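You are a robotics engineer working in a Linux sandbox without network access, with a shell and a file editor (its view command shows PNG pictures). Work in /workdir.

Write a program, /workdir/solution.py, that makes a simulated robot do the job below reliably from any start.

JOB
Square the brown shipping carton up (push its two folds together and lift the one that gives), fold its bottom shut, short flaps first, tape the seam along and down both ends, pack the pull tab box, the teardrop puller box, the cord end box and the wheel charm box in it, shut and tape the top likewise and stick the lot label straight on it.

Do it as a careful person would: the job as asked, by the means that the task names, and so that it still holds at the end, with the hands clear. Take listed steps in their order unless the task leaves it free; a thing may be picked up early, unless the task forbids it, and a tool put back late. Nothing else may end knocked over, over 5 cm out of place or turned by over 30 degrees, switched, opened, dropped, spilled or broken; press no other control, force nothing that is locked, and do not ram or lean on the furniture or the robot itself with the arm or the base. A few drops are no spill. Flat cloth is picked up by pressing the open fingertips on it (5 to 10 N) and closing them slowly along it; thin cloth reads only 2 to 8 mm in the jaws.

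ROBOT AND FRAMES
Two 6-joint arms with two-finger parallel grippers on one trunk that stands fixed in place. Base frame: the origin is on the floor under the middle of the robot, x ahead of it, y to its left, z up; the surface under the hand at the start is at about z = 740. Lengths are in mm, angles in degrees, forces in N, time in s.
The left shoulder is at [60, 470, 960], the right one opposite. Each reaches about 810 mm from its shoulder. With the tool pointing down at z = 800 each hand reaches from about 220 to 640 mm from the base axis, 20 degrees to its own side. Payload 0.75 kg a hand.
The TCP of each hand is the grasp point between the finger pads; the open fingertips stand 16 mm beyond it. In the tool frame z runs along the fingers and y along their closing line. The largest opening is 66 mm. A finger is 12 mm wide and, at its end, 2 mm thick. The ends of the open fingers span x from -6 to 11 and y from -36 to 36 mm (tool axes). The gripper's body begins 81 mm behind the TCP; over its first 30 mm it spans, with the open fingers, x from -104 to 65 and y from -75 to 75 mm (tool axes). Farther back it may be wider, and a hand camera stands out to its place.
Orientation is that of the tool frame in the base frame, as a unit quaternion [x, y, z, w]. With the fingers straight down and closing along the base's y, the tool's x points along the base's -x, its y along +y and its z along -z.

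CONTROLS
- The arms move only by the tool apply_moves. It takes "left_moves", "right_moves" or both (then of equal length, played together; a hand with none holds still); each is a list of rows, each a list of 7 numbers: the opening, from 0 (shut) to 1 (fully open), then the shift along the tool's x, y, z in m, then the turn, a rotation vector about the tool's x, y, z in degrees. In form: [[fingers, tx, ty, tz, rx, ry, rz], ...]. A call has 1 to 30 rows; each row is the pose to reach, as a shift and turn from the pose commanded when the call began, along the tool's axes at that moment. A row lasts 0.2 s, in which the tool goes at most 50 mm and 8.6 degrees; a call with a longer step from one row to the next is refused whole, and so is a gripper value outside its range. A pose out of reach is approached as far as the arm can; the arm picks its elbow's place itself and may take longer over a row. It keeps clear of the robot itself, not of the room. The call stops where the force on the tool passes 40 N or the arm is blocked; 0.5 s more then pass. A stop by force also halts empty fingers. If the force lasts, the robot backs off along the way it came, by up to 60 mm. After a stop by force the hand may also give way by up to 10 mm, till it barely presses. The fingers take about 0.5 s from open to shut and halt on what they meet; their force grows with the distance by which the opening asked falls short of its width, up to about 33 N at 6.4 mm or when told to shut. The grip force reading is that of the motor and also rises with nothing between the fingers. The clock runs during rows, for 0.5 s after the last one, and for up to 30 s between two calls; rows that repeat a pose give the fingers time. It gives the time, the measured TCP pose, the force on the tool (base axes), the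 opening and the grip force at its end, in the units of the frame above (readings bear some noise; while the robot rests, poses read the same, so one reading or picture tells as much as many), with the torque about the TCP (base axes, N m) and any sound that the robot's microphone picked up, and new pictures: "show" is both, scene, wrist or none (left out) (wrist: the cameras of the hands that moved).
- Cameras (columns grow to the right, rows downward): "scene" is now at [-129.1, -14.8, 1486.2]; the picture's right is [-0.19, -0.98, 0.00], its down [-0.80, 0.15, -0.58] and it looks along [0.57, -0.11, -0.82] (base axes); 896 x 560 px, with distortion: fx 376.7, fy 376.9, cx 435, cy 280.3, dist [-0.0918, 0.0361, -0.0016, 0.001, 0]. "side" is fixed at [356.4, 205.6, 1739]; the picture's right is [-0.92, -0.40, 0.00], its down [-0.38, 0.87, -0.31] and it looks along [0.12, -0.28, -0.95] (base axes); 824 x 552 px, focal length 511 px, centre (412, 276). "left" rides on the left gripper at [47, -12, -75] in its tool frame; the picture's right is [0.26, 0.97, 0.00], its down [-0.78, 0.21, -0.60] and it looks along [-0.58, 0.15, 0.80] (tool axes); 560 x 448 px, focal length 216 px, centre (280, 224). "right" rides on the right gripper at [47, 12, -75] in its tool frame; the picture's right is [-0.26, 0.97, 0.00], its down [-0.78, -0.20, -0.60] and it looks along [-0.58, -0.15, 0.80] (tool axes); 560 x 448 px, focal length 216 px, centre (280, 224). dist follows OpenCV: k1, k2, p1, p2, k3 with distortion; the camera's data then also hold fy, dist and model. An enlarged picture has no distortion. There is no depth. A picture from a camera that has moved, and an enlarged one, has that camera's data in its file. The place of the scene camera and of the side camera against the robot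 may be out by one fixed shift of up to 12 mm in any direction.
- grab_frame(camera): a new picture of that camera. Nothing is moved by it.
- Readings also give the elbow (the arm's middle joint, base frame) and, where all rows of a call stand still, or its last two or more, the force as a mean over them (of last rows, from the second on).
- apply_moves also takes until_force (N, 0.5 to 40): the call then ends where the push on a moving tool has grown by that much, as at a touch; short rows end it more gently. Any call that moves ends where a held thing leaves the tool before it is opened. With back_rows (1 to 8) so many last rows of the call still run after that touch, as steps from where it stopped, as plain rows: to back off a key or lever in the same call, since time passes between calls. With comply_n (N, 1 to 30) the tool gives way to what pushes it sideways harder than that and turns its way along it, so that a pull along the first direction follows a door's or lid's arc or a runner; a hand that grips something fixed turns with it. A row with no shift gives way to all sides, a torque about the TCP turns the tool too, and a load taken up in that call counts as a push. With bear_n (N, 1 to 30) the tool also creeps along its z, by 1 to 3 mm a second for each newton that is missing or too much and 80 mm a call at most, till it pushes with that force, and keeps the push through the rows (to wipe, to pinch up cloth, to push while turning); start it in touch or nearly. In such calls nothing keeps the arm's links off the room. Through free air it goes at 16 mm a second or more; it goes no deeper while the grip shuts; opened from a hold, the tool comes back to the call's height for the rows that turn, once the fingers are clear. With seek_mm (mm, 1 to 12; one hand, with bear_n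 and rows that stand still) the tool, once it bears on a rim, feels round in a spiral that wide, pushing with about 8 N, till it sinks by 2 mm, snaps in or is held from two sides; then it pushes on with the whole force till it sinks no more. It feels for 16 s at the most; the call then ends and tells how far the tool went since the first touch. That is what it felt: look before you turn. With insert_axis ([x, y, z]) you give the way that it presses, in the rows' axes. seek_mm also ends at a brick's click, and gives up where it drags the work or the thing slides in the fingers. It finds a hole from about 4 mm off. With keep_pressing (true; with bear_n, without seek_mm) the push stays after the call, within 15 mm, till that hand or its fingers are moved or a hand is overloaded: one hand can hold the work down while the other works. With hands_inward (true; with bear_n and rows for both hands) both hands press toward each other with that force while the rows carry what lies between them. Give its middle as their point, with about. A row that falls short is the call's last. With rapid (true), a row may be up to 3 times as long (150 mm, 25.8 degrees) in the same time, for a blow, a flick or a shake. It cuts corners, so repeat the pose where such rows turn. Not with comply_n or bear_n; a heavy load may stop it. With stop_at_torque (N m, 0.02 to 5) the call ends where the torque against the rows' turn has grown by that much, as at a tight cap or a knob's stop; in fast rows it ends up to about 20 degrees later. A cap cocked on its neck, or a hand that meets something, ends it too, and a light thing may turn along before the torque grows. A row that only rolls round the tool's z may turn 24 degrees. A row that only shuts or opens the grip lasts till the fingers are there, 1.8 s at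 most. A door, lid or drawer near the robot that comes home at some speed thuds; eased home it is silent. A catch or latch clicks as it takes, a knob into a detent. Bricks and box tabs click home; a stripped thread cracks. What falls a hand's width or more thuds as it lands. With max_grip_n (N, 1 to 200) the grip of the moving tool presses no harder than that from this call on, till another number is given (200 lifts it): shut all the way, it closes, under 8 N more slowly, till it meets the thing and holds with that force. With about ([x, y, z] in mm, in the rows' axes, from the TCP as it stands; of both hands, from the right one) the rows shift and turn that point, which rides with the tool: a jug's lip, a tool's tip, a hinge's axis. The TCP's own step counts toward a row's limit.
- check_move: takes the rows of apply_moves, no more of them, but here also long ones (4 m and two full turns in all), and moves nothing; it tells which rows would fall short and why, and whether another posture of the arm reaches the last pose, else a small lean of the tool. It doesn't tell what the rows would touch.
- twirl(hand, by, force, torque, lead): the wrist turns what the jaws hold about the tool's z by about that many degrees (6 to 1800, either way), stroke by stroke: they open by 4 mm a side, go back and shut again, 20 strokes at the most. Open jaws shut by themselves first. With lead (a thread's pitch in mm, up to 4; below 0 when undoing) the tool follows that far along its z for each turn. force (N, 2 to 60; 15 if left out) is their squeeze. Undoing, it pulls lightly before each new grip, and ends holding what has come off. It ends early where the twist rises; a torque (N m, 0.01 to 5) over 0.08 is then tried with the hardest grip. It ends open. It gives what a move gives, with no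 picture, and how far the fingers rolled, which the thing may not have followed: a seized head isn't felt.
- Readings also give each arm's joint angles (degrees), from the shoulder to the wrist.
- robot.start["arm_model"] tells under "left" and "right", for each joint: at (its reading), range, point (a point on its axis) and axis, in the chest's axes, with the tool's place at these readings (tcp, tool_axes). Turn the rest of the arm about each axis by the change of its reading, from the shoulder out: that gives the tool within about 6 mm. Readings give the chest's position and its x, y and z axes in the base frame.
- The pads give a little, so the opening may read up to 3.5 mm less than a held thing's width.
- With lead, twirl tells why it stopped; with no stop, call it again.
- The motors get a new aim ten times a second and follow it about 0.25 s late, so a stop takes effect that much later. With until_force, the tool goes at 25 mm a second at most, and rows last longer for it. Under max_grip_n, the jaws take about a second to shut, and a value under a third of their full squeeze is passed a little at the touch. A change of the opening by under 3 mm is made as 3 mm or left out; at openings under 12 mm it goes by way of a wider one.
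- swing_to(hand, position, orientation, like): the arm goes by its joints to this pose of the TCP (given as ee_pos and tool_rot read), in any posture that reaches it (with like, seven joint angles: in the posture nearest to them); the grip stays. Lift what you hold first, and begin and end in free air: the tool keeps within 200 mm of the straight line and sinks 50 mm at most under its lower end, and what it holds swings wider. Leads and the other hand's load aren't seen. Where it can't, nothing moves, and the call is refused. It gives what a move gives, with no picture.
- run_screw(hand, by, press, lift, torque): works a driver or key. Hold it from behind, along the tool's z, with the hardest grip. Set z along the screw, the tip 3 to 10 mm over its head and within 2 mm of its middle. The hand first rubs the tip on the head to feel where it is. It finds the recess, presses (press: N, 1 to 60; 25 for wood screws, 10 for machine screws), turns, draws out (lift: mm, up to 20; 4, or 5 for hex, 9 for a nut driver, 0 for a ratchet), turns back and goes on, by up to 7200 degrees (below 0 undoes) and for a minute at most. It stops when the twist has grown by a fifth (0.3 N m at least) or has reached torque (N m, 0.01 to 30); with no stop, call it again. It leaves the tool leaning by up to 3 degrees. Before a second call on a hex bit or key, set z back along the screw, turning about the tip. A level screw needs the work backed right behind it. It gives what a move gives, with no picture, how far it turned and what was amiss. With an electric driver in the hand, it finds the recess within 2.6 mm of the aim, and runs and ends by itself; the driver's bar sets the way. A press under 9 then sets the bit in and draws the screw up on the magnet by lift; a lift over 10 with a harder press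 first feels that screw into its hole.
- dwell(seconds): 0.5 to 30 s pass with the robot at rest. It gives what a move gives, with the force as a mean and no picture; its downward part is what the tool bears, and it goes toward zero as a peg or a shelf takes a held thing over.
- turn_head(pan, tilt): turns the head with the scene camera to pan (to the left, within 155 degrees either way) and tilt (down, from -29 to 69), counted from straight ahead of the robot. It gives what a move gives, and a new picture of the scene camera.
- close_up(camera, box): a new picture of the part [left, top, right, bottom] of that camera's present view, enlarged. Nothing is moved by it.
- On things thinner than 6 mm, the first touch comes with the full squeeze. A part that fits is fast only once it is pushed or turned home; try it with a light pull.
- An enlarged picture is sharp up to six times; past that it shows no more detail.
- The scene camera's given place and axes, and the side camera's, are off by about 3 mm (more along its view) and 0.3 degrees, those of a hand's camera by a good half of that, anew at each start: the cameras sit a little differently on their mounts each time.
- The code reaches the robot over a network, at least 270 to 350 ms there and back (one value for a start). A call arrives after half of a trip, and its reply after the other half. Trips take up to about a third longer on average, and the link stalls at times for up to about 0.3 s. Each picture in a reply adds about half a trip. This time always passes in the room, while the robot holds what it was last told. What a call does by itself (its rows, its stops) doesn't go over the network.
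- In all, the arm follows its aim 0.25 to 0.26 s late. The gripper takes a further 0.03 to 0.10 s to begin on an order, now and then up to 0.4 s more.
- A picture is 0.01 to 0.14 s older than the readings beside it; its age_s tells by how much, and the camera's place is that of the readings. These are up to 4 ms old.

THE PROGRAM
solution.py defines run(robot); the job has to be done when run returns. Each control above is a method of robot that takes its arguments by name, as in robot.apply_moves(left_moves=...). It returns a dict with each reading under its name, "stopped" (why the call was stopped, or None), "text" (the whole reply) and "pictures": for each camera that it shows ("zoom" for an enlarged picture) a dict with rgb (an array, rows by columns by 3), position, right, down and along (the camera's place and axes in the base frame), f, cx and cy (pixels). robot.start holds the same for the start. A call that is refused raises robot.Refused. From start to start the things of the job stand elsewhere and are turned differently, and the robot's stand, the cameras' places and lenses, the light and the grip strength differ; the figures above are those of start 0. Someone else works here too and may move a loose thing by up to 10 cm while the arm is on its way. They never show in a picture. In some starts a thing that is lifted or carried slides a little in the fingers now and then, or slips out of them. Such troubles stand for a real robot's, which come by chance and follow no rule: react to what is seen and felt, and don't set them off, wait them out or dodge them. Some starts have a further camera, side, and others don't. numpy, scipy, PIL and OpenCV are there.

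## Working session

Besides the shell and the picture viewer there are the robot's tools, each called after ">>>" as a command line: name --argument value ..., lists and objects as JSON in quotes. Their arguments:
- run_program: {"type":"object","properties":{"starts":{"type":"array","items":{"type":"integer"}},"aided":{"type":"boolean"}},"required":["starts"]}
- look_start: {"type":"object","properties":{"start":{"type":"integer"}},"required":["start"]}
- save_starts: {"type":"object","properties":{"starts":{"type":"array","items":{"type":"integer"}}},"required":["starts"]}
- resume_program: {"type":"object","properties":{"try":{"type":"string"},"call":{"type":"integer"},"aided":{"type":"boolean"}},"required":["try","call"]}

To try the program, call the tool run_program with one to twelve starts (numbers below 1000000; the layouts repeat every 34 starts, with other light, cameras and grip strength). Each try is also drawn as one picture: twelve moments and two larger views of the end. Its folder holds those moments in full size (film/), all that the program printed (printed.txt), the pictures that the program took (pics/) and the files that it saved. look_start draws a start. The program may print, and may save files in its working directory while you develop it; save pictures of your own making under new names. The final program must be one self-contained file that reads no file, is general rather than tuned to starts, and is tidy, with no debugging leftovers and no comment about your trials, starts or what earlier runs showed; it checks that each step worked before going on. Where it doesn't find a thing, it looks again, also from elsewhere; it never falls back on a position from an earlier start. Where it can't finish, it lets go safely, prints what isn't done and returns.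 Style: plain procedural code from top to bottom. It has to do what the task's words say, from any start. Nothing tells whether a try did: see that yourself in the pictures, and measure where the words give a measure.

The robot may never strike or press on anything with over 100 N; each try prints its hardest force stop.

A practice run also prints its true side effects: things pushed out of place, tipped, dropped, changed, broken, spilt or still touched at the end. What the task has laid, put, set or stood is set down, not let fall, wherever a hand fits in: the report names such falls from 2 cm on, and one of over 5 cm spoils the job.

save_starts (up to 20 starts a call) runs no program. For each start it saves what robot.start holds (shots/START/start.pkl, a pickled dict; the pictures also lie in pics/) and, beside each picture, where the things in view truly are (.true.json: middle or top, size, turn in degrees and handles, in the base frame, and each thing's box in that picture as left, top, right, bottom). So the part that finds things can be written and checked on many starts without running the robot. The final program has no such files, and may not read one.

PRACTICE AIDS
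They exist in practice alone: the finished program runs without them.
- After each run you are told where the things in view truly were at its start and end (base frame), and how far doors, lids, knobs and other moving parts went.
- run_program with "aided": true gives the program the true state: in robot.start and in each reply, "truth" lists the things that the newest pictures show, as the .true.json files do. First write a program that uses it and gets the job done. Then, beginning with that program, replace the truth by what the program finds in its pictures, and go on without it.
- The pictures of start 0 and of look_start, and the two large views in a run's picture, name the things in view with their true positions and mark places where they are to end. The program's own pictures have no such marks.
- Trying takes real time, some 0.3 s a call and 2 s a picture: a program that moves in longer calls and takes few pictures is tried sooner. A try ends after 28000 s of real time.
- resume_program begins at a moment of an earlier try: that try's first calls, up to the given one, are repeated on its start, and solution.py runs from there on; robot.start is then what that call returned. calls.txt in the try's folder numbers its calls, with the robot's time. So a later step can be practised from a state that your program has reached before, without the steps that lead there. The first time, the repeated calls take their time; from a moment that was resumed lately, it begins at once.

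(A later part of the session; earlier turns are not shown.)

```bash
cd /workdir; cat dev/steps.py | sed -n 520,900p; cat dev/main.py
```

```text
    """Carries the standing carton to the goal, barely off the table."""
    z, roll = (821, 160) if carton['top'] == TOP else (838, -15)
    start = take_carton(z, roll)
    both([clasped(between(start, goal, f), z + 8, roll) for f in (0, 1 / 3, 2 / 3, 1)], step=12, turn=3)
    check('shifted')
    leave_carton(goal, z, roll)
    locate()


# ---------------------------------------------------------------- packing and labelling

# For each box in turn: its place along the seam, the level that it stands on, and the tilt that keeps the hand off the flaps.
PACKING = (70, 748, 22), (0, 744, 0), (70, 782, 22), (0, 778, 0)


def in_carton(name):
    """Looks into the carton with the left hand's camera for a box."""
    arm['left']['contact'] = TIP
    go('left', to(vec(*aim('left')[:2], max(aim('left')[2], 955))))
    go('left', via('left', on(25, -45, 965), rz(carton['yaw']) @ ry(-20) @ DOWN, 1) + [to()])
    inside = at(carton['pose'], block((-72, 72), (-107, 107), (TABLE + 8, TOP)))
    view = look('left', inside, 0)
    keepview('packed' + name[0], view)
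    if BOXES[name]:
        return (hue(view, BOXES[name]) & cover(view, [inside])).sum() > 600 * (view['f'] / 280) ** 2
    return any(spot_rectangle(view, (90, 52), z, carton['pose'], 80, range(0, 180, 4)) is not None for z in (816, 780))


def pack_box(name, s, floor, tilt):
    if name not in seen and in_carton(name):
        return
    park_box(name)
    take_box(name, 20, 195)
    del seen[name]
    locate()
    place = shifted(carton['pose'], 0, s)
    put_box(place, floor, 955, 20, 20, tilt)
    box_report('packed', name, place)
    require(in_carton(name), f'the {name} is not in the carton')


def label_grip(ahead):
    return axes(ahead * cosd(24) - UP * sind(24), -UP)


def take_label():
    """Pinches the label's free end and peels it off the feeder."""
    def grip(pose, back, up):
        return at(pose, [-51 - back, 0, LABEL_LEVEL + up]), label_grip(rz(pose[2])[:, 0])

    arm['left']['contact'] = PAD
    pose = hover('label', 'left', lambda pose: grip(pose, 76, 70), .6)
    go('left', to(*grip(pose, 41, 10)))
    settle('left')
    for back in (1, 4, 7):
        go('left', to(*grip(pose, back, 0)), step=8)
        settle('left')
        go('left', SHUT_JAWS)
        note('label grip', arm['left']['width'])
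        if arm['left']['width'] < .9:
            break
        go('left', [to(g=.35), to(), to()])
    else:
        raise Trouble('the label was not gripped')
    arm['left']['holds'] = 'label'
    go('left', [to(*grip(pose, back + more, up)) for more, up in ((0, 10), (15, 25), (30, 50), (50, 90), (50, 120))], step=6)
    go('left', to(*grip(pose, back + 50, 175)), step=15)
    label_report('peeled')


def label_in_hand(plane):
    """Looks how the label, which droops in two bends, has slipped in the left fingers: its shift and turn in their plane."""
    def thirds(slip):
        ends = np.cumsum([vec(-6, 0, 0)] + [38 * ry(droop)[:, 0] for droop in (0, slip[3], slip[3] + slip[4])], axis=0)
        return [at(slip, [end + [0, y, 0] for end in ends[i:i + 2] for y in (-38, 38)]) @ plane.T + point('left') for i in range(3)]

    guess = vec(4, 0, 0, 14, 5)
    if DRY: return guess[:3]
    view = look('scene', np.vstack(thirds(guess)), 45)
    bright = np.percentile(view['light'][cover(view, thirds(guess))], 80)
    white = ~hue(view, 'card') & (view['light'] > .75 * bright)
    require(white[cover(view, thirds(guess))].mean() > .2, 'the label is not in the hand')
    view['light'] = np.minimum(view['light'], .55 * bright)
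    slip, share = outline_pose(view, white, thirds, guess, [15, 15, 15, 3, 3])
    noteview('hanging', view, white, thirds(slip), slip, share)
    return (slip if share > .5 else guess)[:3]


def dab(x, stay=False):
    """Presses the right fingertips on the label, there along the seam."""
    go('right', [to(on(x, 32, TOP + 14)), to(on(x, 32, TOP + 1)), to(push=-5 * UP), to()]
       + [to(push=SLACK), to(on(x, 32, TOP + 14))] * (not stay), step=7)


def lay_label():
    """Lays the label along the far flap, free end first, and dabs it down."""
    go('left', via('left', on(40, -20, TOP + 130), label_grip(-carton['s'])))
    s, c = locate()
    a, plane = arm['left'], rz(carton['yaw'] - 90) @ ry(24)
    arm['right']['contact'] = TIP
    move(to(on(40, -48, TOP + 92), label_grip(-s)), via('right', on(-130, 10, TOP + 110), leaning(s, 35, -c), .7))
    settle('left')
    label_report('aloft')
    slip = label_in_hand(plane)
    a['contact'] = PAD + a['R'].T @ plane @ [*slip[:2], 0]
    go('left', to(on(36, 32, TOP + 90), rot(-slip[2] * plane[:, 2]) @ a['R']), step=15, turn=4)
    settle('left')
    go('left', [to(on(x, 32, TOP + z)) for x, z in ((32, 72), (34, 60), (38, 45), (42, 30), (45, 18), (47, 12), (47, 12))], step=5)
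    label_report('laid')
    go('right', to(on(-48, 32, TOP + 40)))
    dab(-46)
    dab(-20, stay=True)
    a['holds'] = None
    go('left', [to(aim('left') + 4 * UP, g=.2), to(), to(), to(aim('left') + 40 * s + 8 * UP)], step=5)
    go('left', to(on(200, 80, TOP + 100)))
    go('right', [to(push=SLACK), to(aim('right') + 14 * UP)], step=7)


def label_on_carton():
    """The label's turn against the seam, or None if it is not on the carton."""
    rest(*HANDS)
    locate()
    if DRY: return 0 if 'label' not in seen else None
    place = shifted(carton['pose'], 32, 0) + [0, 0, 90]
    found = spot_rectangle(look('scene', square(place, 110), 50), (114, 76), TOP, place, 36, place[2] + np.arange(-32, 33, 4))
    note('label', place, found)
    return None if found is None else found[2] - place[2]


def label_carton():
    """Moves the carton where the feeder leaves room, sticks the label on it and presses that down all along."""
    if label_on_carton() is None:
        if apart(outline(carton['pose'], (-78, 78), (-114, 114)), outline(seen['label'], (-300, -50), (-72, 0))) < 0:
            shift_carton(vec(site['taping'][0], min(seen['label'][1] - 198, -110), 6))
            rest('right')
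        take_label()
        lay_label()
        if DRY: del seen['label']
        places = 3, 26, 48
    else:
        arm['right']['contact'] = TIP
        go('right', via('right', on(-46, 32, TOP + 70), leaning(carton['s'], 35, -carton['c']), .7))
        places = -46, -20, 3, 26, 48
    for x in places:
        dab(x)
    label_report('stuck')
    turn = label_on_carton()
    require(turn is not None, 'the label is not on the carton')
    require(abs(turn) < 6, 'the label is not straight')


# ---------------------------------------------------------------- the job

def let_go(hands):
    """Sets down what these hands hold, ends their pushing, and draws them back and up."""
    for h in hands:
        a = arm[h]
        for _ in range(5):
            try:
                if a['holds'] == 'tape gun':
                    put_gun_down(seen['tape gun'])
                elif a['holds']:
                    feel({h: -UP}, reach=250)
                a.update(holds=None, load=0.0)
                break
            except (Trouble, bot.Refused) as trouble:
                print(f'Setting down was held up, as {trouble}.')
    for ahead in (0, 22, 45):
        ways = {}
        for h in hands:
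            a = arm[h]
            back = aim(h) - 45 * a['R'][:, 2] + [ahead, 0, 10]
            opening = min(1, a['width'] / 66 + .2) if a['width'] > .5 and a['holds'] != 'tape gun' else None
            ways[h] = [to(push=SLACK), to(), to(g=opening), to(), to(), to(back), to(vec(*back[:2], max(back[2], 1000)))]
            if aim(h)[2] > 1000:
                ways[h] = ways[h][:5]
        try:
            move(**ways, step=20, max_grip_n=200)
            break
        except (Trouble, bot.Refused) as trouble:
            print(f'The hands were held up, as {trouble}.')
    for h in hands:
        restart(h)
        if arm[h]['holds'] != 'tape gun':
            arm[h]['holds'] = None


def attempt(step, *arguments, hands=HANDS, tries=3):
    """Runs a step; where it goes wrong, these hands let go and it is run again."""
    for left in reversed(range(tries)):
        try:
            return step(*arguments)
        except (Trouble, bot.Refused) as trouble:
            if not left:
                raise
            print(f'Trying again, as {trouble}.')
            let_go(hands)
            require(not any(arm[h]['holds'] for h in hands), 'the tape gun could not be set down')


def get_ready(robot):
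    """Takes the arms over, calibrates them, finds the things and clears the middle of the table."""
    start_arms(robot)
    for h in HANDS:
        mount_eye(h, robot.start['pictures'][h])
        restart(h)
    rest(*HANDS)
    mount_eye('scene', bot.turn_head(pan=-7, tilt=52)['pictures']['scene'])
    attempt(calibrate)
    survey()
    stage('park')
    park_boxes()


def run(robot):
    todo = ['square the carton', 'shut its bottom', 'tape its bottom', 'pack the boxes', 'shut its top', 'tape its top',
            'stick the label on']
    try:
        get_ready(robot)

        stage('square')
        attempt(square_carton)
        stage('stand')
        attempt(stand_carton_up, site['standing'])
        todo.remove('square the carton')

        stage('shortb')
        attempt(shut_flaps, site['taping'] + [5, -11, -3])
        todo.remove('shut its bottom')
        stage('gunb')
        attempt(tape_up, seen['tape gun'], hands=['right'])
        todo.remove('tape its bottom')

        stage('flip')
        attempt(turn_over, site['packing'])
        for name, place in zip(BOXES, PACKING):
            stage('pack' + name[0])
            attempt(pack_box, name, *place)
        todo.remove('pack the boxes')

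        stage('shift')
        attempt(shift_carton, site['taping'])
        stage('shortt')
        attempt(shut_flaps, site['taping'])
        todo.remove('shut its top')
        stage('gunt')
        attempt(tape_up, site['gun'], hands=['right'])
        stage('home')
        attempt(move_gun, site['gun'])
        todo.remove('tape its top')

        stage('label')
        attempt(label_carton)
        if not DRY: snap('scene', 'end', on(0, 0, TOP), 400)
        note('ALL DONE')
        print('The carton is packed, taped and labelled.')
    except Exception as trouble:
        trace(trouble)
        print(f'Stopped, as {trouble}. Not done: {", ".join(todo)}.')
        let_go(HANDS)
```

```bash
cd /workdir; cat dev/find.py
```

```text
# ---------------------------------------------------------------- finding things

BOXES = {'pull tab box': 'yellow', 'teardrop puller box': 'green', 'cord end box': None, 'wheel charm box': 'red'}
BOX_HEIGHT, LABEL_LEVEL = 34, 815
RESTS = {'left': vec(240, 520, 1040), 'right': vec(240, -520, 1040)}

# The flat carton: x across its folds, y to the left; its upper layer bulges a little.
FLAT_CARTON = [np.column_stack([part[:, :2], np.interp(part[:, 1], [-260, -40, 110], [751.2, 752, 744.2])]) for part in (
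    block((-45.5, 45.5), (-260.7, -40, 110.5), [0]), block((-117.2, 117.2), (-257.3, -40, 106), [0]),
    block((-120.7, 120.7), (-257.3, -43), [0]))] + [block((-120.7, 120.7), (-107, 106), [743.6])]

# The red parts of the tape gun, x from its handle to its roller.
GUN_HUB, GUN_HANDLE = disc(37.5, 9, 36.5, [793]), block((-150, -22), (-28.3, -8.6), (754, 781))

seen = {}
site = {}


def square(near, reach):
    return block((near[0] - reach, near[0] + reach), (near[1] - reach, near[1] + reach), (TABLE, TABLE + 60))


def upper_side(yaw):
    return (yaw + 90) % 180 - 90


def card(view, parts):
    """The pixels of bare card, without the table's tint beside it."""
    mask = hue(view, 'card') & (view['warm'] < .62)
    inside = mask & cover(view, parts)
    return mask & (view['brown'] > .55 * np.median(view['brown'][inside])) if inside.any() else mask


def outline_pose(view, mask, parts_at, guess, spread):
    """The pose that puts the silhouette of parts_at(pose) on the mask's edge, and the share of the edge that agrees."""
    edge = rim(view, mask, parts_at(guess))
    if len(edge) < 30:
        return guess, 0
    pose = fit(lambda x: gaps(view, edge, parts_at(x)), guess, spread)
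    return pose, np.mean(np.abs(gaps(view, edge, parts_at(pose))) < 2.5)


def shifted(pose, x, y):
    return vec(*at(pose, [x, y, 0])[:2], pose[2])


def spot_flat_carton(view, near, reach):
    solid = morph(morph(hue(view, 'card') & (view['warm'] < .62), cv2.MORPH_CLOSE, 5), cv2.MORPH_OPEN, view['f'] / 25)
    guesses = [shifted((x, y, upper_side(yaw + 90)), 0, 75) for x, y, yaw, length, width in patches(view, solid, TABLE + 8)
               if 320 < length < 470 and 200 < width < 330]
    for guess in guesses + [near] * (len(near) == 3):
        mask = card(view, placed(guess, FLAT_CARTON))
        pose, share = outline_pose(view, mask, lambda x: placed(x, FLAT_CARTON), guess, [50, 50, 20])
        if share > .5:
            return pose


def spot_gun(view, near, reach):
    red = hue(view, 'red')
    found = patches(view, red, TABLE + 45)
    guesses = [shifted((*hub[:2], np.degrees(np.arctan2(*(hub - handle)[1::-1])) - 12), -38, -9)
               for hub in found if 55 < hub[4] <= hub[3] < 100
               for handle in found if 90 < handle[3] < 190 and handle[4] < 65 and 100 < np.linalg.norm(handle[:2] - hub[:2]) < 165]
    for guess in guesses + [near] * (len(near) == 3):
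        pose, share = outline_pose(view, red, lambda x: placed(x, [GUN_HUB, GUN_HANDLE]), guess, [30, 30, 15])
        if share > .5:
            return pose


def spot_rectangle(view, size, z, near, reach, yaws):
    pose, clear = bright_rectangle(view, view['white'], size, z, near, reach, 2, yaws)
    if clear > .4:
        pose, clear = bright_rectangle(view, view['white'], size, z, pose, 5, .5, pose[2] + np.arange(-4, 4.1, .5))
        return pose if clear > .4 else None


def spot_label(view, near, reach):
    return spot_rectangle(view, (114, 76), LABEL_LEVEL, near, reach, range(-60, 61, 4))


def spot_print(view, near):
    """The pose of the two lines of print on a box, which show from close by."""
    light = overhead(view, view['light'], near, TABLE + BOX_HEIGHT, 70, .5)
    ink = light < .72 * cv2.morphologyEx(light, cv2.MORPH_CLOSE, np.ones((9, 9)))
    _, parts, sizes, _ = cv2.connectedComponentsWithStats(ink.astype(np.uint8))
    letters = ((sizes[:, 2:4].max(1) < 60) & (sizes[:, 2:4].min(1) > 1))[parts]
    for line in outlines(cv2.morphologyEx(letters.astype(np.uint8), cv2.MORPH_CLOSE, np.ones((25, 25)))):
        centre, sides, yaw = cv2.minAreaRect(np.float32(line / 2 - 70))
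        if 61 < max(sides) < 72 and 22.5 < min(sides) < 28 and np.hypot(*centre) < 25:
            return shifted(near, *centre) + [0, 0, upper_side(yaw + 90 * (sides[0] < sides[1]))]


def spot_box(view, near, reach, colour):
    """A coloured box is told by its colour and placed by its label; the white one by its top, its label or its print."""
    if colour:
        tries = [((77, 39), patch, 24) for patch in patches(view, hue(view, colour), TABLE + 22)
                 if 70 < patch[3] < 140 and 40 < patch[4] < 110]
    else:
        tries = [((90, 52), near, reach), ((77, 39), near, reach)]
        coloured = [cv2.convexHull(line) for other in filter(None, BOXES.values()) for line in outlines(hue(view, other))]
        cv2.fillPoly(view['white'], [hull for hull in coloured if len(view['white']) ** 2 / 4 > cv2.contourArea(hull)], 3.5)
        stroke = 4 * view['f'] / np.linalg.norm(vec(*near[:2], TABLE) - view['position'])
        view['white'] = cv2.morphologyEx(view['white'], cv2.MORPH_CLOSE, np.ones((int(stroke) | 1,) * 2))
    for size, place, reach in tries:
        pose = spot_rectangle(view, size, TABLE + BOX_HEIGHT, place, reach, range(0, 180, 4))
        if pose is not None:
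            return pose
    if not colour and len(near) == 3:
        return spot_print(view, near)


# For each thing: how to spot it, its radius, and the middle and reach of the part of the table where it belongs.
THINGS = {'flat carton': (spot_flat_carton, 290, (450, -150), 200), 'tape gun': (spot_gun, 190, (480, -500), 200),
          'label': (spot_label, 80, (600, 120), 240),
          **{name: (partial(spot_box, colour=colour), 65, (420, 200), 300) for name, colour in BOXES.items()}}


def rest(*hands):
    """Takes these hands up and aside, out of the scene camera's view."""
    hands = [h for h in hands if np.linalg.norm(aim(h) - RESTS[h]) > 30]
    if hands:
        move(**{h: [to(vec(*aim(h)[:2], max(aim(h)[2], 1000)))] for h in hands})
        move(**{h: via(h, RESTS[h], DOWN) for h in hands})
    for h in hands:
        if np.linalg.norm(lag(h)) > 7:
            note('healed', h, lag(h))
            restart(h)


def gaze(h, p, target, roll=0):
    """Way points that take a hand to p with its camera on the target."""
    return via(h, p, axes(target - p, np.cross(UP, p - arm[h]['shoulder'])) @ rz(roll) @ ry(22)) + [to()]


def glance(name, camera, near):
    """The pose of a thing in a close view of the place near, or None."""
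    spot, radius = THINGS[name][:2]
    return None if near is None else spot(look(camera, square(near, radius), 10), near, 16)


def find(name, hand=None):
    """The pose (x, y, yaw) of a thing on the table: where it was, elsewhere, with the arms out of the way, or from a hand."""
    spot, radius, home, reach = THINGS[name]
    free = [h for h in HANDS if not arm[h]['holds'] and not arm[h]['push'].any()]

    def still(camera):
        pose = glance(name, camera, seen.get(name))
        return pose if pose is not None and moved(seen[name], pose) < 15 else None

    def anywhere(camera):
        return glance(name, camera, spot(look(camera, square(home, reach + radius / 2), 0), home, reach))

    def sightings():
        yield from map(still, [hand, 'scene'] if hand else ['scene'])
        note('search', name)
        rest(*free)
        yield still('scene')
        yield anywhere('scene')
        for h in sorted(free, key=lambda h: abs(RESTS[h][1] - home[1])):
            go(h, gaze(h, (RESTS[h] + vec(*home, 1060)) / 2, vec(*home, TABLE)))
            pose = anywhere(h)
            rest(h)
            yield pose

    for pose in sightings():
        if pose is not None:
            seen[name] = pose
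            return pose
    raise Trouble(f'the {name} was not found')


def moved(was, now):
    """About how far, in mm, a thing has moved between two poses."""
    return np.hypot(np.linalg.norm(now[:2] - was[:2]), upper_side(now[2] - was[2]))


def hover(name, h, place_over, g=1):
    """Takes a hand to place_over(pose of a thing), until the thing is seen to stay there. Gives its pose."""
    pose, stayed = find(name), False
    for _ in range(4):
        p, R = place_over(pose)
        level = max(aim(h)[2], p[2] + 40)
        go(h, to(vec(*aim(h)[:2], level)))
        go(h, via(h, vec(*p[:2], min(level, max(p[2] + 40, 950))), R, g) + [to(p), to()])
        if not stayed:
            was, pose = pose, find(name, h)
            stayed = moved(was, pose) < 12
        if stayed and np.linalg.norm(aim(h) - p) < 1:
            return pose
    raise Trouble(f'the {name} does not stay in its place')


def see_carton(parts_at, spread, *guesses):
    """The opened carton's pose and shape from its silhouette: near one of the guesses, or else all round the best."""
    view = look('scene', np.vstack([part for guess in guesses for part in parts_at(guess)]), 120)
    mask = hue(view, 'card')
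    edge = rim(view, mask, [part for guess in guesses for part in parts_at(guess)])

    def fitted(start):
        near = edge[np.abs(gaps(view, edge, parts_at(start))) < 30]
        shape = fit(lambda x: gaps(view, near, parts_at(x)), start, spread, (12, 8, 6, 4, 3, 2, 2, 1.5, 1.5, 1.5))
        whole = len(outlines(cover(view, parts_at(start)))[0]) / 4
        return np.sum(np.abs(gaps(view, edge, parts_at(shape))) < 2.5) / whole, shape, start

    support, shape, guess = max(map(fitted, guesses), key=lambda found: found[0])
    if support < .5:
        others = [fitted(guess + np.r_[shift, 0]) for shift in block(*[range(-80, 81, 40)] * 2, (-18, 0, 18))]
        support, shape, _ = max([(support + .1, shape, guess)] + others, key=lambda found: found[0])
    noteview('carton', view, mask, parts_at(shape), shape, support, guess)
    require(support > .4, 'the carton does not look as it should')
    return shape


def table_edges():
    """The x of the table's front edge and the y of its left edge."""
    view = look('scene', block((170, 750), (-400, 620), [TABLE]), 0)
    top = overhead(view, np.log(view['light']), (450, 150, 0), TABLE, 450, 3)
    ahead = np.percentile(top[:210, :140], 85, axis=0)
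    front = 3 * np.flatnonzero((ahead < np.median(ahead[-30:]) - .4) | (np.arange(140) < 73))[-1] + 3
    bare = overhead(view, (view['warm'] < .3) & (view['light'] > 55), (450, 150, 0), TABLE, 450, 3)
    return front, 310 + 3 * np.r_[bare[204:274, front // 3 + 20:front // 3 + 110].mean(1) < .4, True].argmax()


# ---------------------------------------------------------------- calibration

# Places and rolls from which each hand's camera views the flat carton.
VIEWS = {'left': [(280, 70, 990, 20), (380, 30, 940, 30), (440, 30, 940, 50), (460, 80, 930, -40), (340, 170, 910, -50),
                  (410, 100, 990, -130), (450, 30, 1020, -160)],
         'right': [(280, -480, 950, -40), (440, -340, 1010, -110), (330, -300, 990, -110), (370, -260, 970, -30),
                   (400, -340, 920, 60), (410, -280, 930, 90), (380, -360, 980, 140)]}

# Unknowns: the carton's pose; each camera's shift and turn on its mount; each arm's joint offsets and shift.
UNKNOWNS = {'scene': slice(3, 9), 'left': slice(9, 24), 'right': slice(24, 39)}
SPREADS = np.r_[[50] * 3, [7] * 3, [.3] * 3, ([1.7] * 3 + [.17] * 3 + [3] * 6 + [6] * 3) * 2]


def sighting(camera, pose):
    """The flat carton's edge in a new picture, and the arm's readings with it."""
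    parts = placed(pose, FLAT_CARTON)
    view = look(camera, at(pose, block((-122, 122), (-260, 110), [TABLE + 6])), 50)
    shot = dict(camera=camera, f=view['f'], centre=view['centre'], edge=rim(view, card(view, parts), parts))
    if camera in arm:
        shot.update(read=arm[camera]['read'], q=vec(latest[camera + '_joint angles'])[JOINTS])
    return shot


def sighting_gaps(shots, x):
    parts, each = placed(x[:3], FLAT_CARTON), []
    for shot in shots:
        camera, error = shot['camera'], x[UNKNOWNS[shot['camera']]]
        p, R = np.zeros(3), np.eye(3)
        if camera in arm:
            (p0, R0, _, _), (p1, R1, _, _) = forward(camera, shot['q']), forward(camera, shot['q'] + error[6:12])
            p, R = shot['read'][0] + p1 - p0 + error[12:], R1 @ R0.T @ shot['read'][1]
        view = dict(shot, position=p + R @ (eyes[camera]['position'] + error[:3]), axes=R @ rot(error[3:6]) @ eyes[camera]['axes'])
        each.append(gaps(view, shot['edge'], parts))
    return each


def calibrate():
    """Brings both arms and all cameras into one frame by viewing the flat carton from many sides."""
    for _ in range(3):
        pose = find('flat carton')
        shots = [sighting('scene', pose)]
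        for places in zip(*VIEWS.values()):
            move(*[gaze(h, vec(place[:3]), at(pose, [0, -75, TABLE]), place[3]) for h, place in zip(HANDS, places)])
            shots += [sighting(h, pose) for h in HANDS]
        rest(*HANDS)
        if moved(pose, find('flat carton')) > 2:
            continue
        shots = [shot for shot in shots if len(shot['edge']) > 30]
        x = fit(lambda x: np.concatenate(sighting_gaps(shots, x)), np.r_[pose, np.zeros(36)], SPREADS,
                (20, 12, 12, 8, 6, 4, 3, 2, 2, 1.5) + (1,) * 10)
        good = [shot['camera'] for shot, gap in zip(shots, sighting_gaps(shots, x)) if np.median(np.abs(gap)) < 1.5]
        note('calibrated', x, [np.median(np.abs(gap)) for gap in sighting_gaps(shots, x)])
        if 'scene' in good and all(good.count(h) >= 5 for h in HANDS):
            break
    else:
        raise Trouble('the arms and cameras could not be calibrated')
    for camera, eye in eyes.items():
        error = x[UNKNOWNS[camera]]
        eye.update(position=eye['position'] + error[:3], axes=rot(error[3:6]) @ eye['axes'])
        if camera in arm:
            arm[camera].update(offset=error[6:12], shift=error[12:])
    take_readings(dict(latest))
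    for h in HANDS:
        restart(h)
    seen['flat carton'] = x[:3]
```

```bash
cd /workdir; cat dev/prep.py
```

```text
# ---------------------------------------------------------------- making room

PLATE_FRONT, PLATE_TOP = 185, 846
HAND_BODY = np.vstack([block((-22, 30), (-75, 75), (-108, -81)), block([65], (-24, 24), (-95, -73)), block([-104], (-22, 22), (-140, -100))])
OPEN_FINGERS = np.vstack([block((-3 - .33 * d, 8 + .27 * d), (-35 - .35 * d, 35 + .35 * d), [16 - d]) for d in range(0, 80, 10)])
LIP_PLACES, HOOK_X, SQUARE = (0, 25, 50), -35, 85.5


def outline(pose, xs, ys):
    """A rectangle on the table, by its corners in order."""
    return at(pose, [(xs[0], ys[0], 0), (xs[1], ys[0], 0), (xs[1], ys[1], 0), (xs[0], ys[1], 0)])[:, :2]


def apart(a, b):
    """The gap between two such rectangles; below zero they overlap."""
    gaps_found = []
    for one, other in ((a, b), (b, a)):
        normal = (np.roll(one, -1, 0) - one)[:, ::-1] * [1, -1]
        normal /= np.linalg.norm(normal, axis=1, keepdims=True)
        gaps_found.append(((other @ normal.T).min(0) - (one * normal).sum(1)).max())
    return max(gaps_found)


def feeder_outline():
    return outline(seen['label'], (-58, 88), (-61, 61))


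def gun_outlines():
    return [outline(seen['tape gun'], *sides) for sides in (((-16, 92), (-30, 48)), ((-1, 77), (-45, 63)), ((-154, 0), (-31, -6)),
                                                           ((-35, 155), (-64, 25)))]


def hook(pose, angle, out=0):
    """Place and orientation for the right finger that holds the right fold up while the walls stand at that angle."""
    fold = vec(HOOK_X, -110 - 150 * cosd(angle) - 4 * sind(angle), 744 + 150 * sind(angle) - 4 * cosd(angle))
    under, slope = np.interp(angle, [2, 25], [4, 14]), max(angle, 54)
    return (at(pose, fold + under * vec(0, cosd(slope), -sind(slope)) - out * vec(0, sind(slope), cosd(slope))),
            rz(pose[2]) @ rx(np.interp(angle, [60, 150], [30, 50])) @ DOWN)


def lip_hold(pose, x, y, z):
    """Place and orientation for the shut left fingers, leaning back so that the upper layer can rise past them."""
    return at(pose, [x, y, z]), rz(pose[2]) @ ry(-48) @ rx(-10) @ rz(-79) @ DOWN


def far_things():
    """Points of whatever stands behind the flat carton, told by its sharp edges."""
    x, y = seen['label'][:2]
    view = look('scene', block((x, x + 200), (y - 550, y), [TABLE]), 0)
    dy, dx = np.gradient(overhead(view, cv2.GaussianBlur(np.log(view['light']), (0, 0), 1.5), (x + 230, y - 320, 0), TABLE, 220, 2), 2)
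    points = np.argwhere(np.hypot(dx, dy)[:, :90] > .025)[::5, ::-1] * 2.0 + [x + 10, y - 540]
    known = [outline(seen['flat carton'], (-140, 145), (-280, 130)), outline(seen['tape gun'], (-160, 240), (-140, 80))]
    return vec([(x + 200, y)] + [p for p in points if all(cv2.pointPolygonTest(k.astype(np.float32), tuple(p), False) < 0 for k in known)])


def room_round(pose, ys):
    """The gap between the carton, reaching that far to its right and left, and the other things."""
    beyond = (site['behind'] - pose[:2]) @ rz(pose[2])[:2, :2]
    return min(np.maximum(beyond[:, 0] - 122, beyond[:, 1] - ys[1] - 30).min(),
               *[apart(outline(pose, (-122, 122), ys), thing) for thing in site['things']])


def lip_room(pose, y):
    return min(hand_room(*lip_hold(pose, -129, y, 742)), hand_room(*lip_hold(pose, -112, y, 739)))


def squaring_room(pose):
    """The least room, in mm, that the arms, the table and the other things leave for squaring the carton at a pose."""
    return min(max(lip_room(pose, y) - y / 5 for y in LIP_PLACES), room_round(pose, (-262, 198)),
               555 - np.linalg.norm(at(pose, [HOOK_X, -170, 1000]) - arm['right']['shoulder']),
               at(pose, [(-125, -265, 0), (HOOK_X - 30, -373, 0)])[:, 0].min() - PLATE_FRONT,
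               at(pose, [(-140, 50, 0), (-125, 0, 0), (HOOK_X - 10, -275, 0)])[:, 0].min() - site['front'],
               *[apart(outline(pose, (HOOK_X - 25, HOOK_X + 25), (-360, -260)), thing) for thing in site['things']])


def squaring_pose():
    """A pose with room for squaring, near to where the flat carton lies."""
    def merit(pose):
        return min(squaring_room(pose), 15) - np.linalg.norm((pose - seen['flat carton']) * [1, 1, 3]) / 30

    best = max([seen['flat carton'], *block(range(400, 540, 20), range(-280, 0, 20), range(-36, 10, 9))], key=merit)
    for step in (10, 5):
        best = max(best + block(*[(-step, 0, step)] * 3) * [1, 1, .45], key=merit)
    return best


def drag_flat_carton(goal):
    """Slides the flat carton to the goal under the right fingertips, which twist the farther the more they slip on it."""
    def press(place, z, push=(0, 0, 0)):
        return to(at(place, [0, -120, z]), rz(between(pose[2], place[2], twist)) @ DOWN, 1, push)

    def fits(pose, slack):
        return squaring_room(pose) > min(squaring_room(goal), 12) - slack

    def path(detour):
        middle = (pose + goal) / 2 + detour * [1, 1, (goal - pose)[2] / 100]
        return [between(a, b, f) for a, b in ((pose, middle), (middle, goal)) for f in (1 / 3, 2 / 3, 1)]

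    arm['right']['contact'] = TIP
    pose, twist = find('flat carton'), 1
    for _ in range(10):
        if fits(pose, 5):
            return
        way = path(max(block(*[range(-60, 61, 30)] * 3), key=lambda detour: sum(
            min(room_round(p, (-260, 110)), 6) for p in path(detour)) - np.linalg.norm(detour) / 20))
        go('right', via('right', *press(pose, 860)[:3]))
        if moved(pose, find('flat carton')) > 6:
            pose = seen['flat carton']
            continue
        go('right', press(pose, 765), step=25)
        go('right', [press(pose, 749), press(pose, 749, -5 * UP), to()], step=5)
        pulls = [3 * unit(at(b, [0, -120, 0]) - at(a, [0, -120, 0]) + UP) - 5 * UP for a, b in zip([pose] + way, way)]
        go('right', [press(p, 749, pull) for p, pull in zip(way, pulls)] + [to(), to(), to(push=-2 * UP)], step=8, turn=2.5)
        go('right', [press(goal, 753), press(goal, 765), press(goal, 900)], step=25)
        seen['flat carton'] = goal
        flat_report('dragged', goal)
        was, pose = pose, find('flat carton')
        turned = (pose[2] - was[2]) / (goal[2] - was[2]) if abs(goal[2] - was[2]) > 5 else 1
        twist = np.clip(twist / np.clip(turned, .4, 1.5), 1, 1.7)
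    require(fits(pose, 15), 'the flat carton could not be slid to a free place')


def survey():
    """Finds the things, moves the gun aside, and chooses where on the table to work."""
    site['front'], site['left'] = table_edges()
    for name in ('label', *BOXES):
        find(name)
    site['gun'] = find('tape gun')
    if site['gun'][1] > -505:
        attempt(move_gun, vec(site['gun'][0], -535, site['gun'][2]))
    site.update(things=gun_outlines() + [feeder_outline()], behind=far_things(),
                hand=np.vstack([HAND_BODY, body_as_read(*lip_hold(vec(430, -130, -20), -120, 25, 745))]))
    site['squaring'], ahead = squaring_pose(), np.clip(site['front'] - 305, 0, 20)
    site.update(standing=vec(385 + ahead, -45, 0), taping=vec(378 + ahead, -94 + ahead / 2, 21),
                packing=vec(min(375 + ahead, seen['label'][0] - 192), 50, -2),
                work=[outline((0, 0, 0), (0, 900), (-400, 150)), outline((0, 0, 0), (0, 500), (-400, 228)),
                      outline(site['squaring'], (-130, 130), (0, 200))])
    note('site', site['squaring'], seen['flat carton'], site['front'], site['left'])


# ---------------------------------------------------------------- boxes

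HEMMED_IN = 500


def box_outline(pose):
    return outline(pose, (-45, 45), (-26, 26))


def box_grip(pose, floor, lean, low, tilt=0):
    """Place and orientation of fingertips that hold a box that low, leaning along it, with the box rocked on an edge by tilt."""
    edge = 26 * np.sign(tilt)
    return (at(pose, vec(0, -edge, floor) + rx(tilt) @ [15 - (lean - 20) * .8, edge, low]),
            rz(pose[2]) @ rx(tilt) @ ry(-lean) @ DOWN)


def body_as_read(p, R):
    """The left hand's body about a pose as the robot itself reckons it, which keeps that off its base plate."""
    a = arm['left']
    q = posture('left', p, R)
    (p0, R0, _, _), (p1, R1, _, _) = forward('left', q), forward('left', q - a['offset'])
    return (HAND_BODY @ R1.T + p1 - p0 - a['shift']) @ R0


def hand_room(p, R):
    """The room, in mm, that a pose of the left fingertips leaves to the base plate and to the end of the arm's easy reach."""
    body = (site['hand'] - TIP) @ R.T + p
    return min(np.maximum(body[:, 0] - PLATE_FRONT, body[:, 2] - PLATE_TOP).min(),
               570 - np.linalg.norm(p - 216 * R[:, 2] - arm['left']['shoulder']))


def strain(p, R):
    """How awkward a pose of the left fingertips is for the arm; under 100 it is easy."""
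    cramped = 8 * max(0, 10 - hand_room(p, R))
    if cramped > 300:
        return 1000
    p = p - R @ TIP
    q, miss = inverse('left', p, R, posture('left', p, R))
    return (cramped + 50 * miss + abs(q[5]) / 2 + abs(q[3]) / 4 + 5 * max(0, 30 - q[4])
            + 10 * max(0, abs(q[3]) - 150, abs(q[5]) - 150))


def finger_room(name, p, R, out):
    """The gap that the open fingers leave to the other boxes and the feeder on their way to a grip, which ends against out."""
    way = [p, p + 18 * out] + [p + between(36 * out, -85 * R[:, 2], f) for f in (0, .25, .5, .75)]
    points = np.vstack([(OPEN_FINGERS - TIP) @ R.T + place for place in way])
    solids = [(seen[other], (45, 26, TABLE + BOX_HEIGHT)) for other in BOXES if other != name and other in seen]
    solids += [(seen['label'], (58, 39, LABEL_LEVEL + 2)), (shifted(seen['label'], 24, 0), (64, 61, LABEL_LEVEL + 2))]
    return min((np.abs((points - at(pose, [0, 0, 0])) @ rz(pose[2])) - reach).max(1).min() for pose, reach in solids)


def grip_place(pose, lean, low, tilt):
    """Place and orientation of the fingertips for picking a box off the table, and the direction that they come from."""
    p, R = box_grip(pose, TABLE, lean, low, tilt)
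    return p + .45 * tilt * rz(pose[2])[:, 1], R, rz(pose[2]) @ rx(tilt) @ UP


def easiest_grip(name, pose, low, leans=(20,), tilts=(0,)):
    """How awkward the best grip on a box is, and that grip: the box's pose (maybe turned by half), lean and tilt."""
    grips = []
    for way in (pose, pose + [0, 0, 180]):
        for lean, tilt, _ in block(leans, tilts, [0]):
            room = min(finger_room(name, *grip_place(way, lean, low, tilt)), apart(box_outline(pose), feeder_outline()) + 3)
            cost = 2 * HEMMED_IN if room < -1 else strain(*box_grip(way, TABLE + 10, lean, 10, tilt)) + HEMMED_IN * (room < 4 - low / 5)
            grips.append((cost + 12 * max(0, 7 - room) + lean - 20 + 2.5 * abs(tilt), way, lean, tilt))
    return min(grips, key=lambda grip: grip[0])


def take_box(name, low, height, leans=(20,), tilts=(0,)):
    """Picks a box up by its long sides and lifts it by that height."""
    a = arm['left']
    a['contact'] = TIP
    grip = []

    def place_over(pose):
        cost, *grip[:] = easiest_grip(name, pose, low, leans, tilts)
        require(cost < 2 * HEMMED_IN, f'there is no room to grip the {name}')
        p, R = box_grip(grip[0], TABLE, grip[1], 10, grip[2])
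        return p - 85 * R[:, 2], R

    for tries_left in (2, 1, 0):
        pose = hover(name, 'left', place_over)
        was, lean, tilt = grip
        box_report('hover', name, was, pose)
        pose = vec(*pose[:2], was[2] + upper_side(pose[2] - was[2]))
        p, R, out = grip_place(pose, lean, low, tilt)
        go('left', to(p + (46 - low) * out, R))
        settle('left')
        now = glance(name, 'left', pose)
        note('last look', name[:5], None if now is None else moved(pose, now))
        if not tries_left or now is not None and moved(pose, now) < 6:
            break
        go('left', to(p - 85 * R[:, 2]))
    go('left', [to(p)] + SHUT_JAWS + [to(), to()], step=10, max_grip_n=14)
    if not 46 < a['width'] < 56 + abs(tilt) / 4:
        raise Trouble(f'the {name} was not gripped')
    a['holds'] = name
    go('left', [to(p + 15 * UP), to(p + height * UP)], step=20)
    box_report('lifted', name)


def put_box(pose, floor, clear, lean, low, tilt=0):
    """Sets the held box down there, from that height; tilted, it lands on one edge and rocks flat."""
    p, R = box_grip(pose, floor, lean, low, tilt)
    above, out = vec(p[0], p[1], clear), rz(pose[2]) @ rx(tilt) @ UP
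    go('left', via('left', above, R))
    settle('left')
    box_report('above', arm['left']['holds'])
    go('left', [to(p + 18 * UP)], step=15)
    go('left', [to(p + UP), to()], step=5)
    arm['left']['holds'] = None
    go('left', [to(p + 2 * UP, g=.92), to(), to(), to(p + 25 * out), to(above + 9 * (out - UP))], step=20)
    go('left', to(g=1), max_grip_n=200)


def parking_room(pose, zones):
    return min(apart(box_outline(pose), zone) for zone in zones)


def neighbours(name):
    return [box_outline(seen[other]) for other in BOXES if other != name and other in seen] + [feeder_outline()]


def slide_box(name):
    """Slides a box that the open fingers can't get round to a freer place, under the shut fingertips."""
    def press(pose, z):
        outward = unit(np.r_[pose[:2] - arm['left']['shoulder'][:2], 0])
        return vec(*pose[:2], TABLE + BOX_HEIGHT + z), leaning(outward, 22, np.cross(UP, outward))

    def merit(place):
        passing = min(parking_room(between(pose, place, f), others) for f in (.2, .4, .6, .8, 1))
        on_table = min(place[0] - max(site['front'] + 30, 280), site['left'] - 40 - place[1])
        fingers = max(finger_room(name, *grip_place(place + [0, 0, turn], 20, 10, 0)) for turn in (0, 180))
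        return (min(parking_room(place, neighbours(name)), 35) + 2 * min(fingers, 10) + min(on_table, 0) - moved(pose, place) / 8
                - 100 * (passing < min(parking_room(pose, others), 5) - 1))

    arm['left']['contact'] = TIP
    pose = hover(name, 'left', lambda pose: (press(pose, 75)[0] - 20 * press(pose, 0)[1][:, 2], press(pose, 0)[1]))
    others = neighbours(name) + [outline(carton['pose'], (-80, 80), (-116, 116)) if carton else outline(seen['flat carton'], (-121, 121), (-261, 111))]
    place = max(pose + block(range(-70, 71, 10), range(-70, 71, 10), [0]), key=merit)
    pull = 2 * unit(np.r_[(place - pose)[:2], 1]) - 4 * UP
    go('left', [to(*press(pose, 55), 0), to(), to(), to(*press(pose, 12))], step=15)
    settle('left')
    go('left', [to(*press(pose, 0)), to(push=-4 * UP), to(), to(press(place, 0)[0], push=pull), to(), to(push=SLACK), to(press(place, 15)[0])], step=5)
    go('left', to(press(place, 90)[0]))
    seen[name] = place
    box_report('slid', name, place)


def park_box(name):
    """Sees to it that a box stands on the left, clear of the work and easy to grip."""
    pose, leans, tilts = find(name), (20, 35), (0, -10, 10, -20, 20)
    if parking_room(pose, site['work']) > 0 and easiest_grip(name, pose, 20)[0] < 170:
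        return
    if easiest_grip(name, pose, 10, leans, tilts)[0] >= HEMMED_IN:
        slide_box(name)
        pose = find(name)
    lean = easiest_grip(name, pose, 10, leans, tilts)[2]
    places = sorted(block(range(290, 620, 3), range(200, 480, 10), [90]), key=lambda place: place[0] + abs(place[1] - 290) / 3)
    for gap, place in product((np.clip((400 - site['front']) / 3, 28, 33), 28), places):
        corners = box_outline(place)
        if (corners[:, 0].min() > site['front'] + 5 and corners[:, 1].max() < site['left'] - 5 and parking_room(place, site['work']) > 5
                and parking_room(place, neighbours(name)) > gap and easiest_grip(name, place, 10, [lean])[0] < 150):
            break
    else:
        raise Trouble(f'there is no place for the {name}')
    passing = min(apart(outline(between(pose, place, f), (-50, 50), (-50, 50)), feeder_outline()) for f in (0, .2, .4, .6, .8))
    height = 72 if passing > 15 else 104
    take_box(name, 10, height, [lean], tilts)
    put_box(easiest_grip(name, place, 10, [lean])[1], TABLE, TABLE + 12 + height, lean, 10)
    seen[name] = place
    box_report('parked', name, place)
    go('left', to(vec(*aim('left')[:2], 860)))
    require(parking_room(find(name, 'left'), site['work']) > -5, f'the {name} is still in the way')


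def park_boxes():
    """Parks the boxes, the freest and farthest left first."""
    waiting = list(BOXES)
    while waiting:
        name = max(waiting, key=lambda name: min(finger_room(name, *grip_place(seen[name], 20, 10, 0)), 8) + seen[name][1] / 100)
        attempt(park_box, name)
        waiting.remove(name)
    rest('left')


# ---------------------------------------------------------------- squaring

def tube(shape):
    """The opened carton on its side: shape is its pose and the angle of its end walls."""
    base = block((-120, 120), np.array([-1, 1]) * (111 + 3 * sind(shape[3])), [741])
    return [at(shape, np.vstack([base, base + [0, -150 * cosd(shape[3]), 4 + 152 * sind(shape[3])]]))]


def follow_tube():
    """Looks again at the lying carton, flat or opened, and gives its pose."""
    if seen['tube'][3] > 10:
        seen['tube'] = see_carton(tube, [15, 15, 8, 15], seen['tube'])
    else:
        pose = glance('flat carton', 'scene', seen['tube'][:3])
        require(pose is not None, 'the flat carton is not where it was')
        seen['tube'] = np.r_[pose, 2]
    return seen['tube'][:3]


def hold_lip(pose, y):
    """Presses the left fingers on the narrow lip by which the carton's lower layer stands out."""
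    go('left', to(*lip_hold(pose, -129, y + 15, 762)), step=20)
    go('left', to(*lip_hold(pose, -129, y + 15, 750)), step=5)
    require(feel({'left': -UP}, hold=2), 'the table was not felt')
    table, lift, ahead = point('left')[2], 6.5, rz(pose[2])[:, 0]
    for _ in range(4):
        go('left', [to(*lip_hold(pose, -129, y + 15, table + lift + 9), push=SLACK), to(), to(g=0), to(), to(*lip_hold(pose, -128, y, table + lift)), to()], step=5)
        settle('left')
        go('left', [to(*lip_hold(pose, -116, y, table + lift)), to(*lip_hold(pose, -113, y, table + lift - 3))], step=3)
        note('lip in', y, point('left')[2] - table)
        feel({'left': unit(.35 * ahead - UP)}, hold=5)
        height = point('left')[2] - table
        note('lip', table, lift, height)
        if 2 < height < 6:
            go('left', [to(push=2 * ahead - 10 * UP), to()])
            if lag('left')[2] < 3:
                return
        lift += -2 if height > 6 else 1
        leave_lip()
        pose = follow_tube()
    raise Trouble('the lip of the carton was not felt')


def leave_lip():
    """Rolls the left fingertips, which frees them where they have dug into the card, and takes them off it."""
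    lip, R = point('left'), arm['left']['R']
    for roll in (40, 60, -40):
        go('left', [to(lip, push=-2 * UP), to(R=R @ rz(roll)), to(), to(push=SLACK), to(lip + 22 * UP), to()], step=5)
        note('off lip', lag('left'))
        if np.linalg.norm(lag('left')) < 5.5:
            return
    raise Trouble('the carton clings to the left fingers')


def hold_flap(pose, y):
    """Presses the left fingers on the lower flap, which the opened carton has laid bare."""
    go('left', [to(*lip_hold(pose, -130, y, 764)), to(*lip_hold(pose, -115, y, 757))], step=15)
    settle('left')
    require(feel({'left': -UP}, hold=5), "the carton's flap was not felt")
    go('left', [to(push=-9 * UP), to()])


def leave_tube(pose, y, low):
    """Takes the left fingers off the squared carton while the right hand holds it down, as the card may cling to them."""
    across = rz(pose[2])[:, 1]
    go('right', [to(aim('right') - 10 * across + 50 * UP), to(at(pose, [HOOK_X, -10, 918]) + low)])
    go('right', [to(at(pose, [HOOK_X, -10, 897]) + low), to(push=-4.5 * UP), to()], step=5)
    flat_report('held')
    leave_lip()
    go('left', to(*lip_hold(pose, -150, y + 60, 900)), step=20)
    flat_report('off')
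    go('right', [to(push=SLACK), to(aim('right') + 30 * UP), to(at(pose, [HOOK_X, -225, 975]))], step=20)
    rest('left')
    flat_report('left')
    follow_tube()
    require(seen['tube'][3] > SQUARE - 4, 'the carton fell back')


def square_carton():
    """Holds the left fold's side down, pushes the right fold toward it and lifts that until the carton stays square."""
    if 'tube' in seen:
        rest(*HANDS)
        seen['tube'] = see_carton(tube, [30, 30, 15, 15], *[np.r_[seen['tube'][:3], angle] for angle in (3, 30, 55, 80)])
        seen['flat carton'] = seen['tube'][:3]
        if seen['tube'][3] > SQUARE:
            return
    if 'tube' not in seen or seen['tube'][3] <= 10:
        drag_flat_carton(site['squaring'])
        seen['tube'] = np.r_[seen['flat carton'], 2]
    arm['left']['contact'], arm['right']['contact'] = vec(6, 2, 16), vec(2.5, -33, 16)
    pose, angle = seen['tube'][:3], seen['tube'][3]
    y = max(LIP_PLACES, key=lambda y: min(lip_room(pose, y), 18) - y / 8)
    fold, R = hook(pose, angle)
    beside = -22 * rz(pose[2])[:, 1]
    move(via('left', *lip_hold(pose, -135, y + 40, 850), 0), via('right', fold + beside + 105 * UP, R, 1))
    require(moved(pose, follow_tube()) < (15 if angle > 10 else 6), 'the carton was moved')
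    (hold_lip if angle < 25 else hold_flap)(pose, y)
    pose, low, seat = follow_tube() if angle <= 10 else pose, 0, point('left')[2]
    across = rz(pose[2])[:, 1]

    def sweep(start, end, push):
        angles = np.linspace(start, end, int(abs(end - start) / 5.5) + 2)
        go('right', [to(hook(pose, a)[0] + low, hook(pose, a)[1], push=push * across) for a in angles], step=10)

    was_flat = angle <= 10
    if not was_flat:
        go('right', to(hook(pose, angle)[0] + beside), step=15)
    else:
        go('right', [to(at(pose, [HOOK_X, -272, 765]))], step=20)
        go('right', [to(at(pose, [HOOK_X, -272, 750]))], step=5)
        feel({'right': -UP}, hold=2)
        low, angle = (point('right')[2] - TABLE) * UP, 45
        go('right', to(hook(pose, 2, -1)[0] + low, push=1.5 * across), step=3)
        sweep(5, 40, 1)
        flat_report('40')
        seen['tube'][3] = 40
        follow_tube()
        if seen['tube'][3] < 28 or point('left')[2] < seat - 2:
            sweep(35, 5, 0)
            raise Trouble('the carton did not open')
    for fold_count in range(1, 6):
        sweep(angle, 110, 1)
        note('seat', point('left')[2] - seat)
        if point('left')[2] > seat - 2:
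            go('right', [to(hook(pose, a)[0] + low, hook(pose, a)[1], push=1.5 * across - down * UP)
                         for a, down in ((116, 1), (122, 2), (128, 4), (134, 7))] + [to()] * 10, step=10)
            flat_report('top')
            sweep(130, 110, 0)
        sweep(105, 70, 0)
        flat_report('rest')
        seen['tube'][3], angle = 86, 70
        pose = follow_tube()
        note('seat', point('left')[2] - seat)
        require(seen['tube'][3] < 100, 'the carton caught on the hand')
        held = point('left')[2] > seat - 2
        if seen['tube'][3] > SQUARE - max(0, fold_count - 2) and not (was_flat and held and fold_count == 1):
            break
        require(held, 'the left fingers slipped off the carton')
    else:
        raise Trouble('the carton does not stay square')
    leave_tube(pose, y, low)


def stand_carton_up(goal):
    """Pinches the upper flap of the carton's bottom and stands the carton on its head at the goal."""
    def pinch(Q, middle, bend=0, back=0):
        R = ry(bend) @ axes([cosd(30), sind(30), 0], -UP)
        return middle + Q @ ([-46, 0, 76.5] + ry(bend) @ [-62, 0, 0] - back * R[:, 2]), Q @ R

    a = arm['right']
    a['contact'] = PAD
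    shape = seen['tube'] = see_carton(tube, [40, 40, 20, 5], seen['tube'])
    lying, middle = rz(shape[2]), at(shape, [0, -75 * cosd(shape[3]), 818])
    p, R = pinch(lying, middle, 15, 45)
    go('right', via('right', p + 60 * UP, R, .8) + [to(p - 4 * UP)])
    tops = [shifted(s, 0, -150 * cosd(s[3])) for s in (shape, see_carton(tube, [30, 30, 15, 5], shape))]
    require(moved(*tops) < 12, 'the carton was moved')
    go('right', [to(pinch(lying, middle, 15)[0] - 8 * UP), to(g=.4), to(*pinch(lying, middle, 15), 0), to(), to(), to()], step=15)
    if a['width'] < .8:
        raise Trouble("the carton's flap was not gripped")
    a['holds'] = 'carton'
    go('right', to(*pinch(lying, middle + 25 * UP, 5)), step=10)
    upright, halfway = rz(goal[2]) @ ry(90), vec(goal[0], middle[1], 862)
    turn = rotvec(upright @ lying.T)
    go('right', [to(*pinch(rot(turn * f) @ lying, between(middle, halfway, f) + (10 + 40 * sind(162 * f)) * UP)) for f in (.25, .5, .75, 1)]
       + [to(*pinch(upright, vec(*goal[:2], 880)))], step=25, turn=5)
    go('right', [to(*pinch(upright, vec(*goal[:2], 859))), to()], step=6)
    a['holds'] = None
    go('right', [to(g=.6), to(), to(), to(aim('right') - 55 * a['R'][:, 2])], step=15)
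    stand_at(goal)
    carton.update(top=BOTTOM, bent={})
    rest('right')
    locate()
    require(moved(goal, carton['pose']) < 60, 'the carton does not stand where it should')
```

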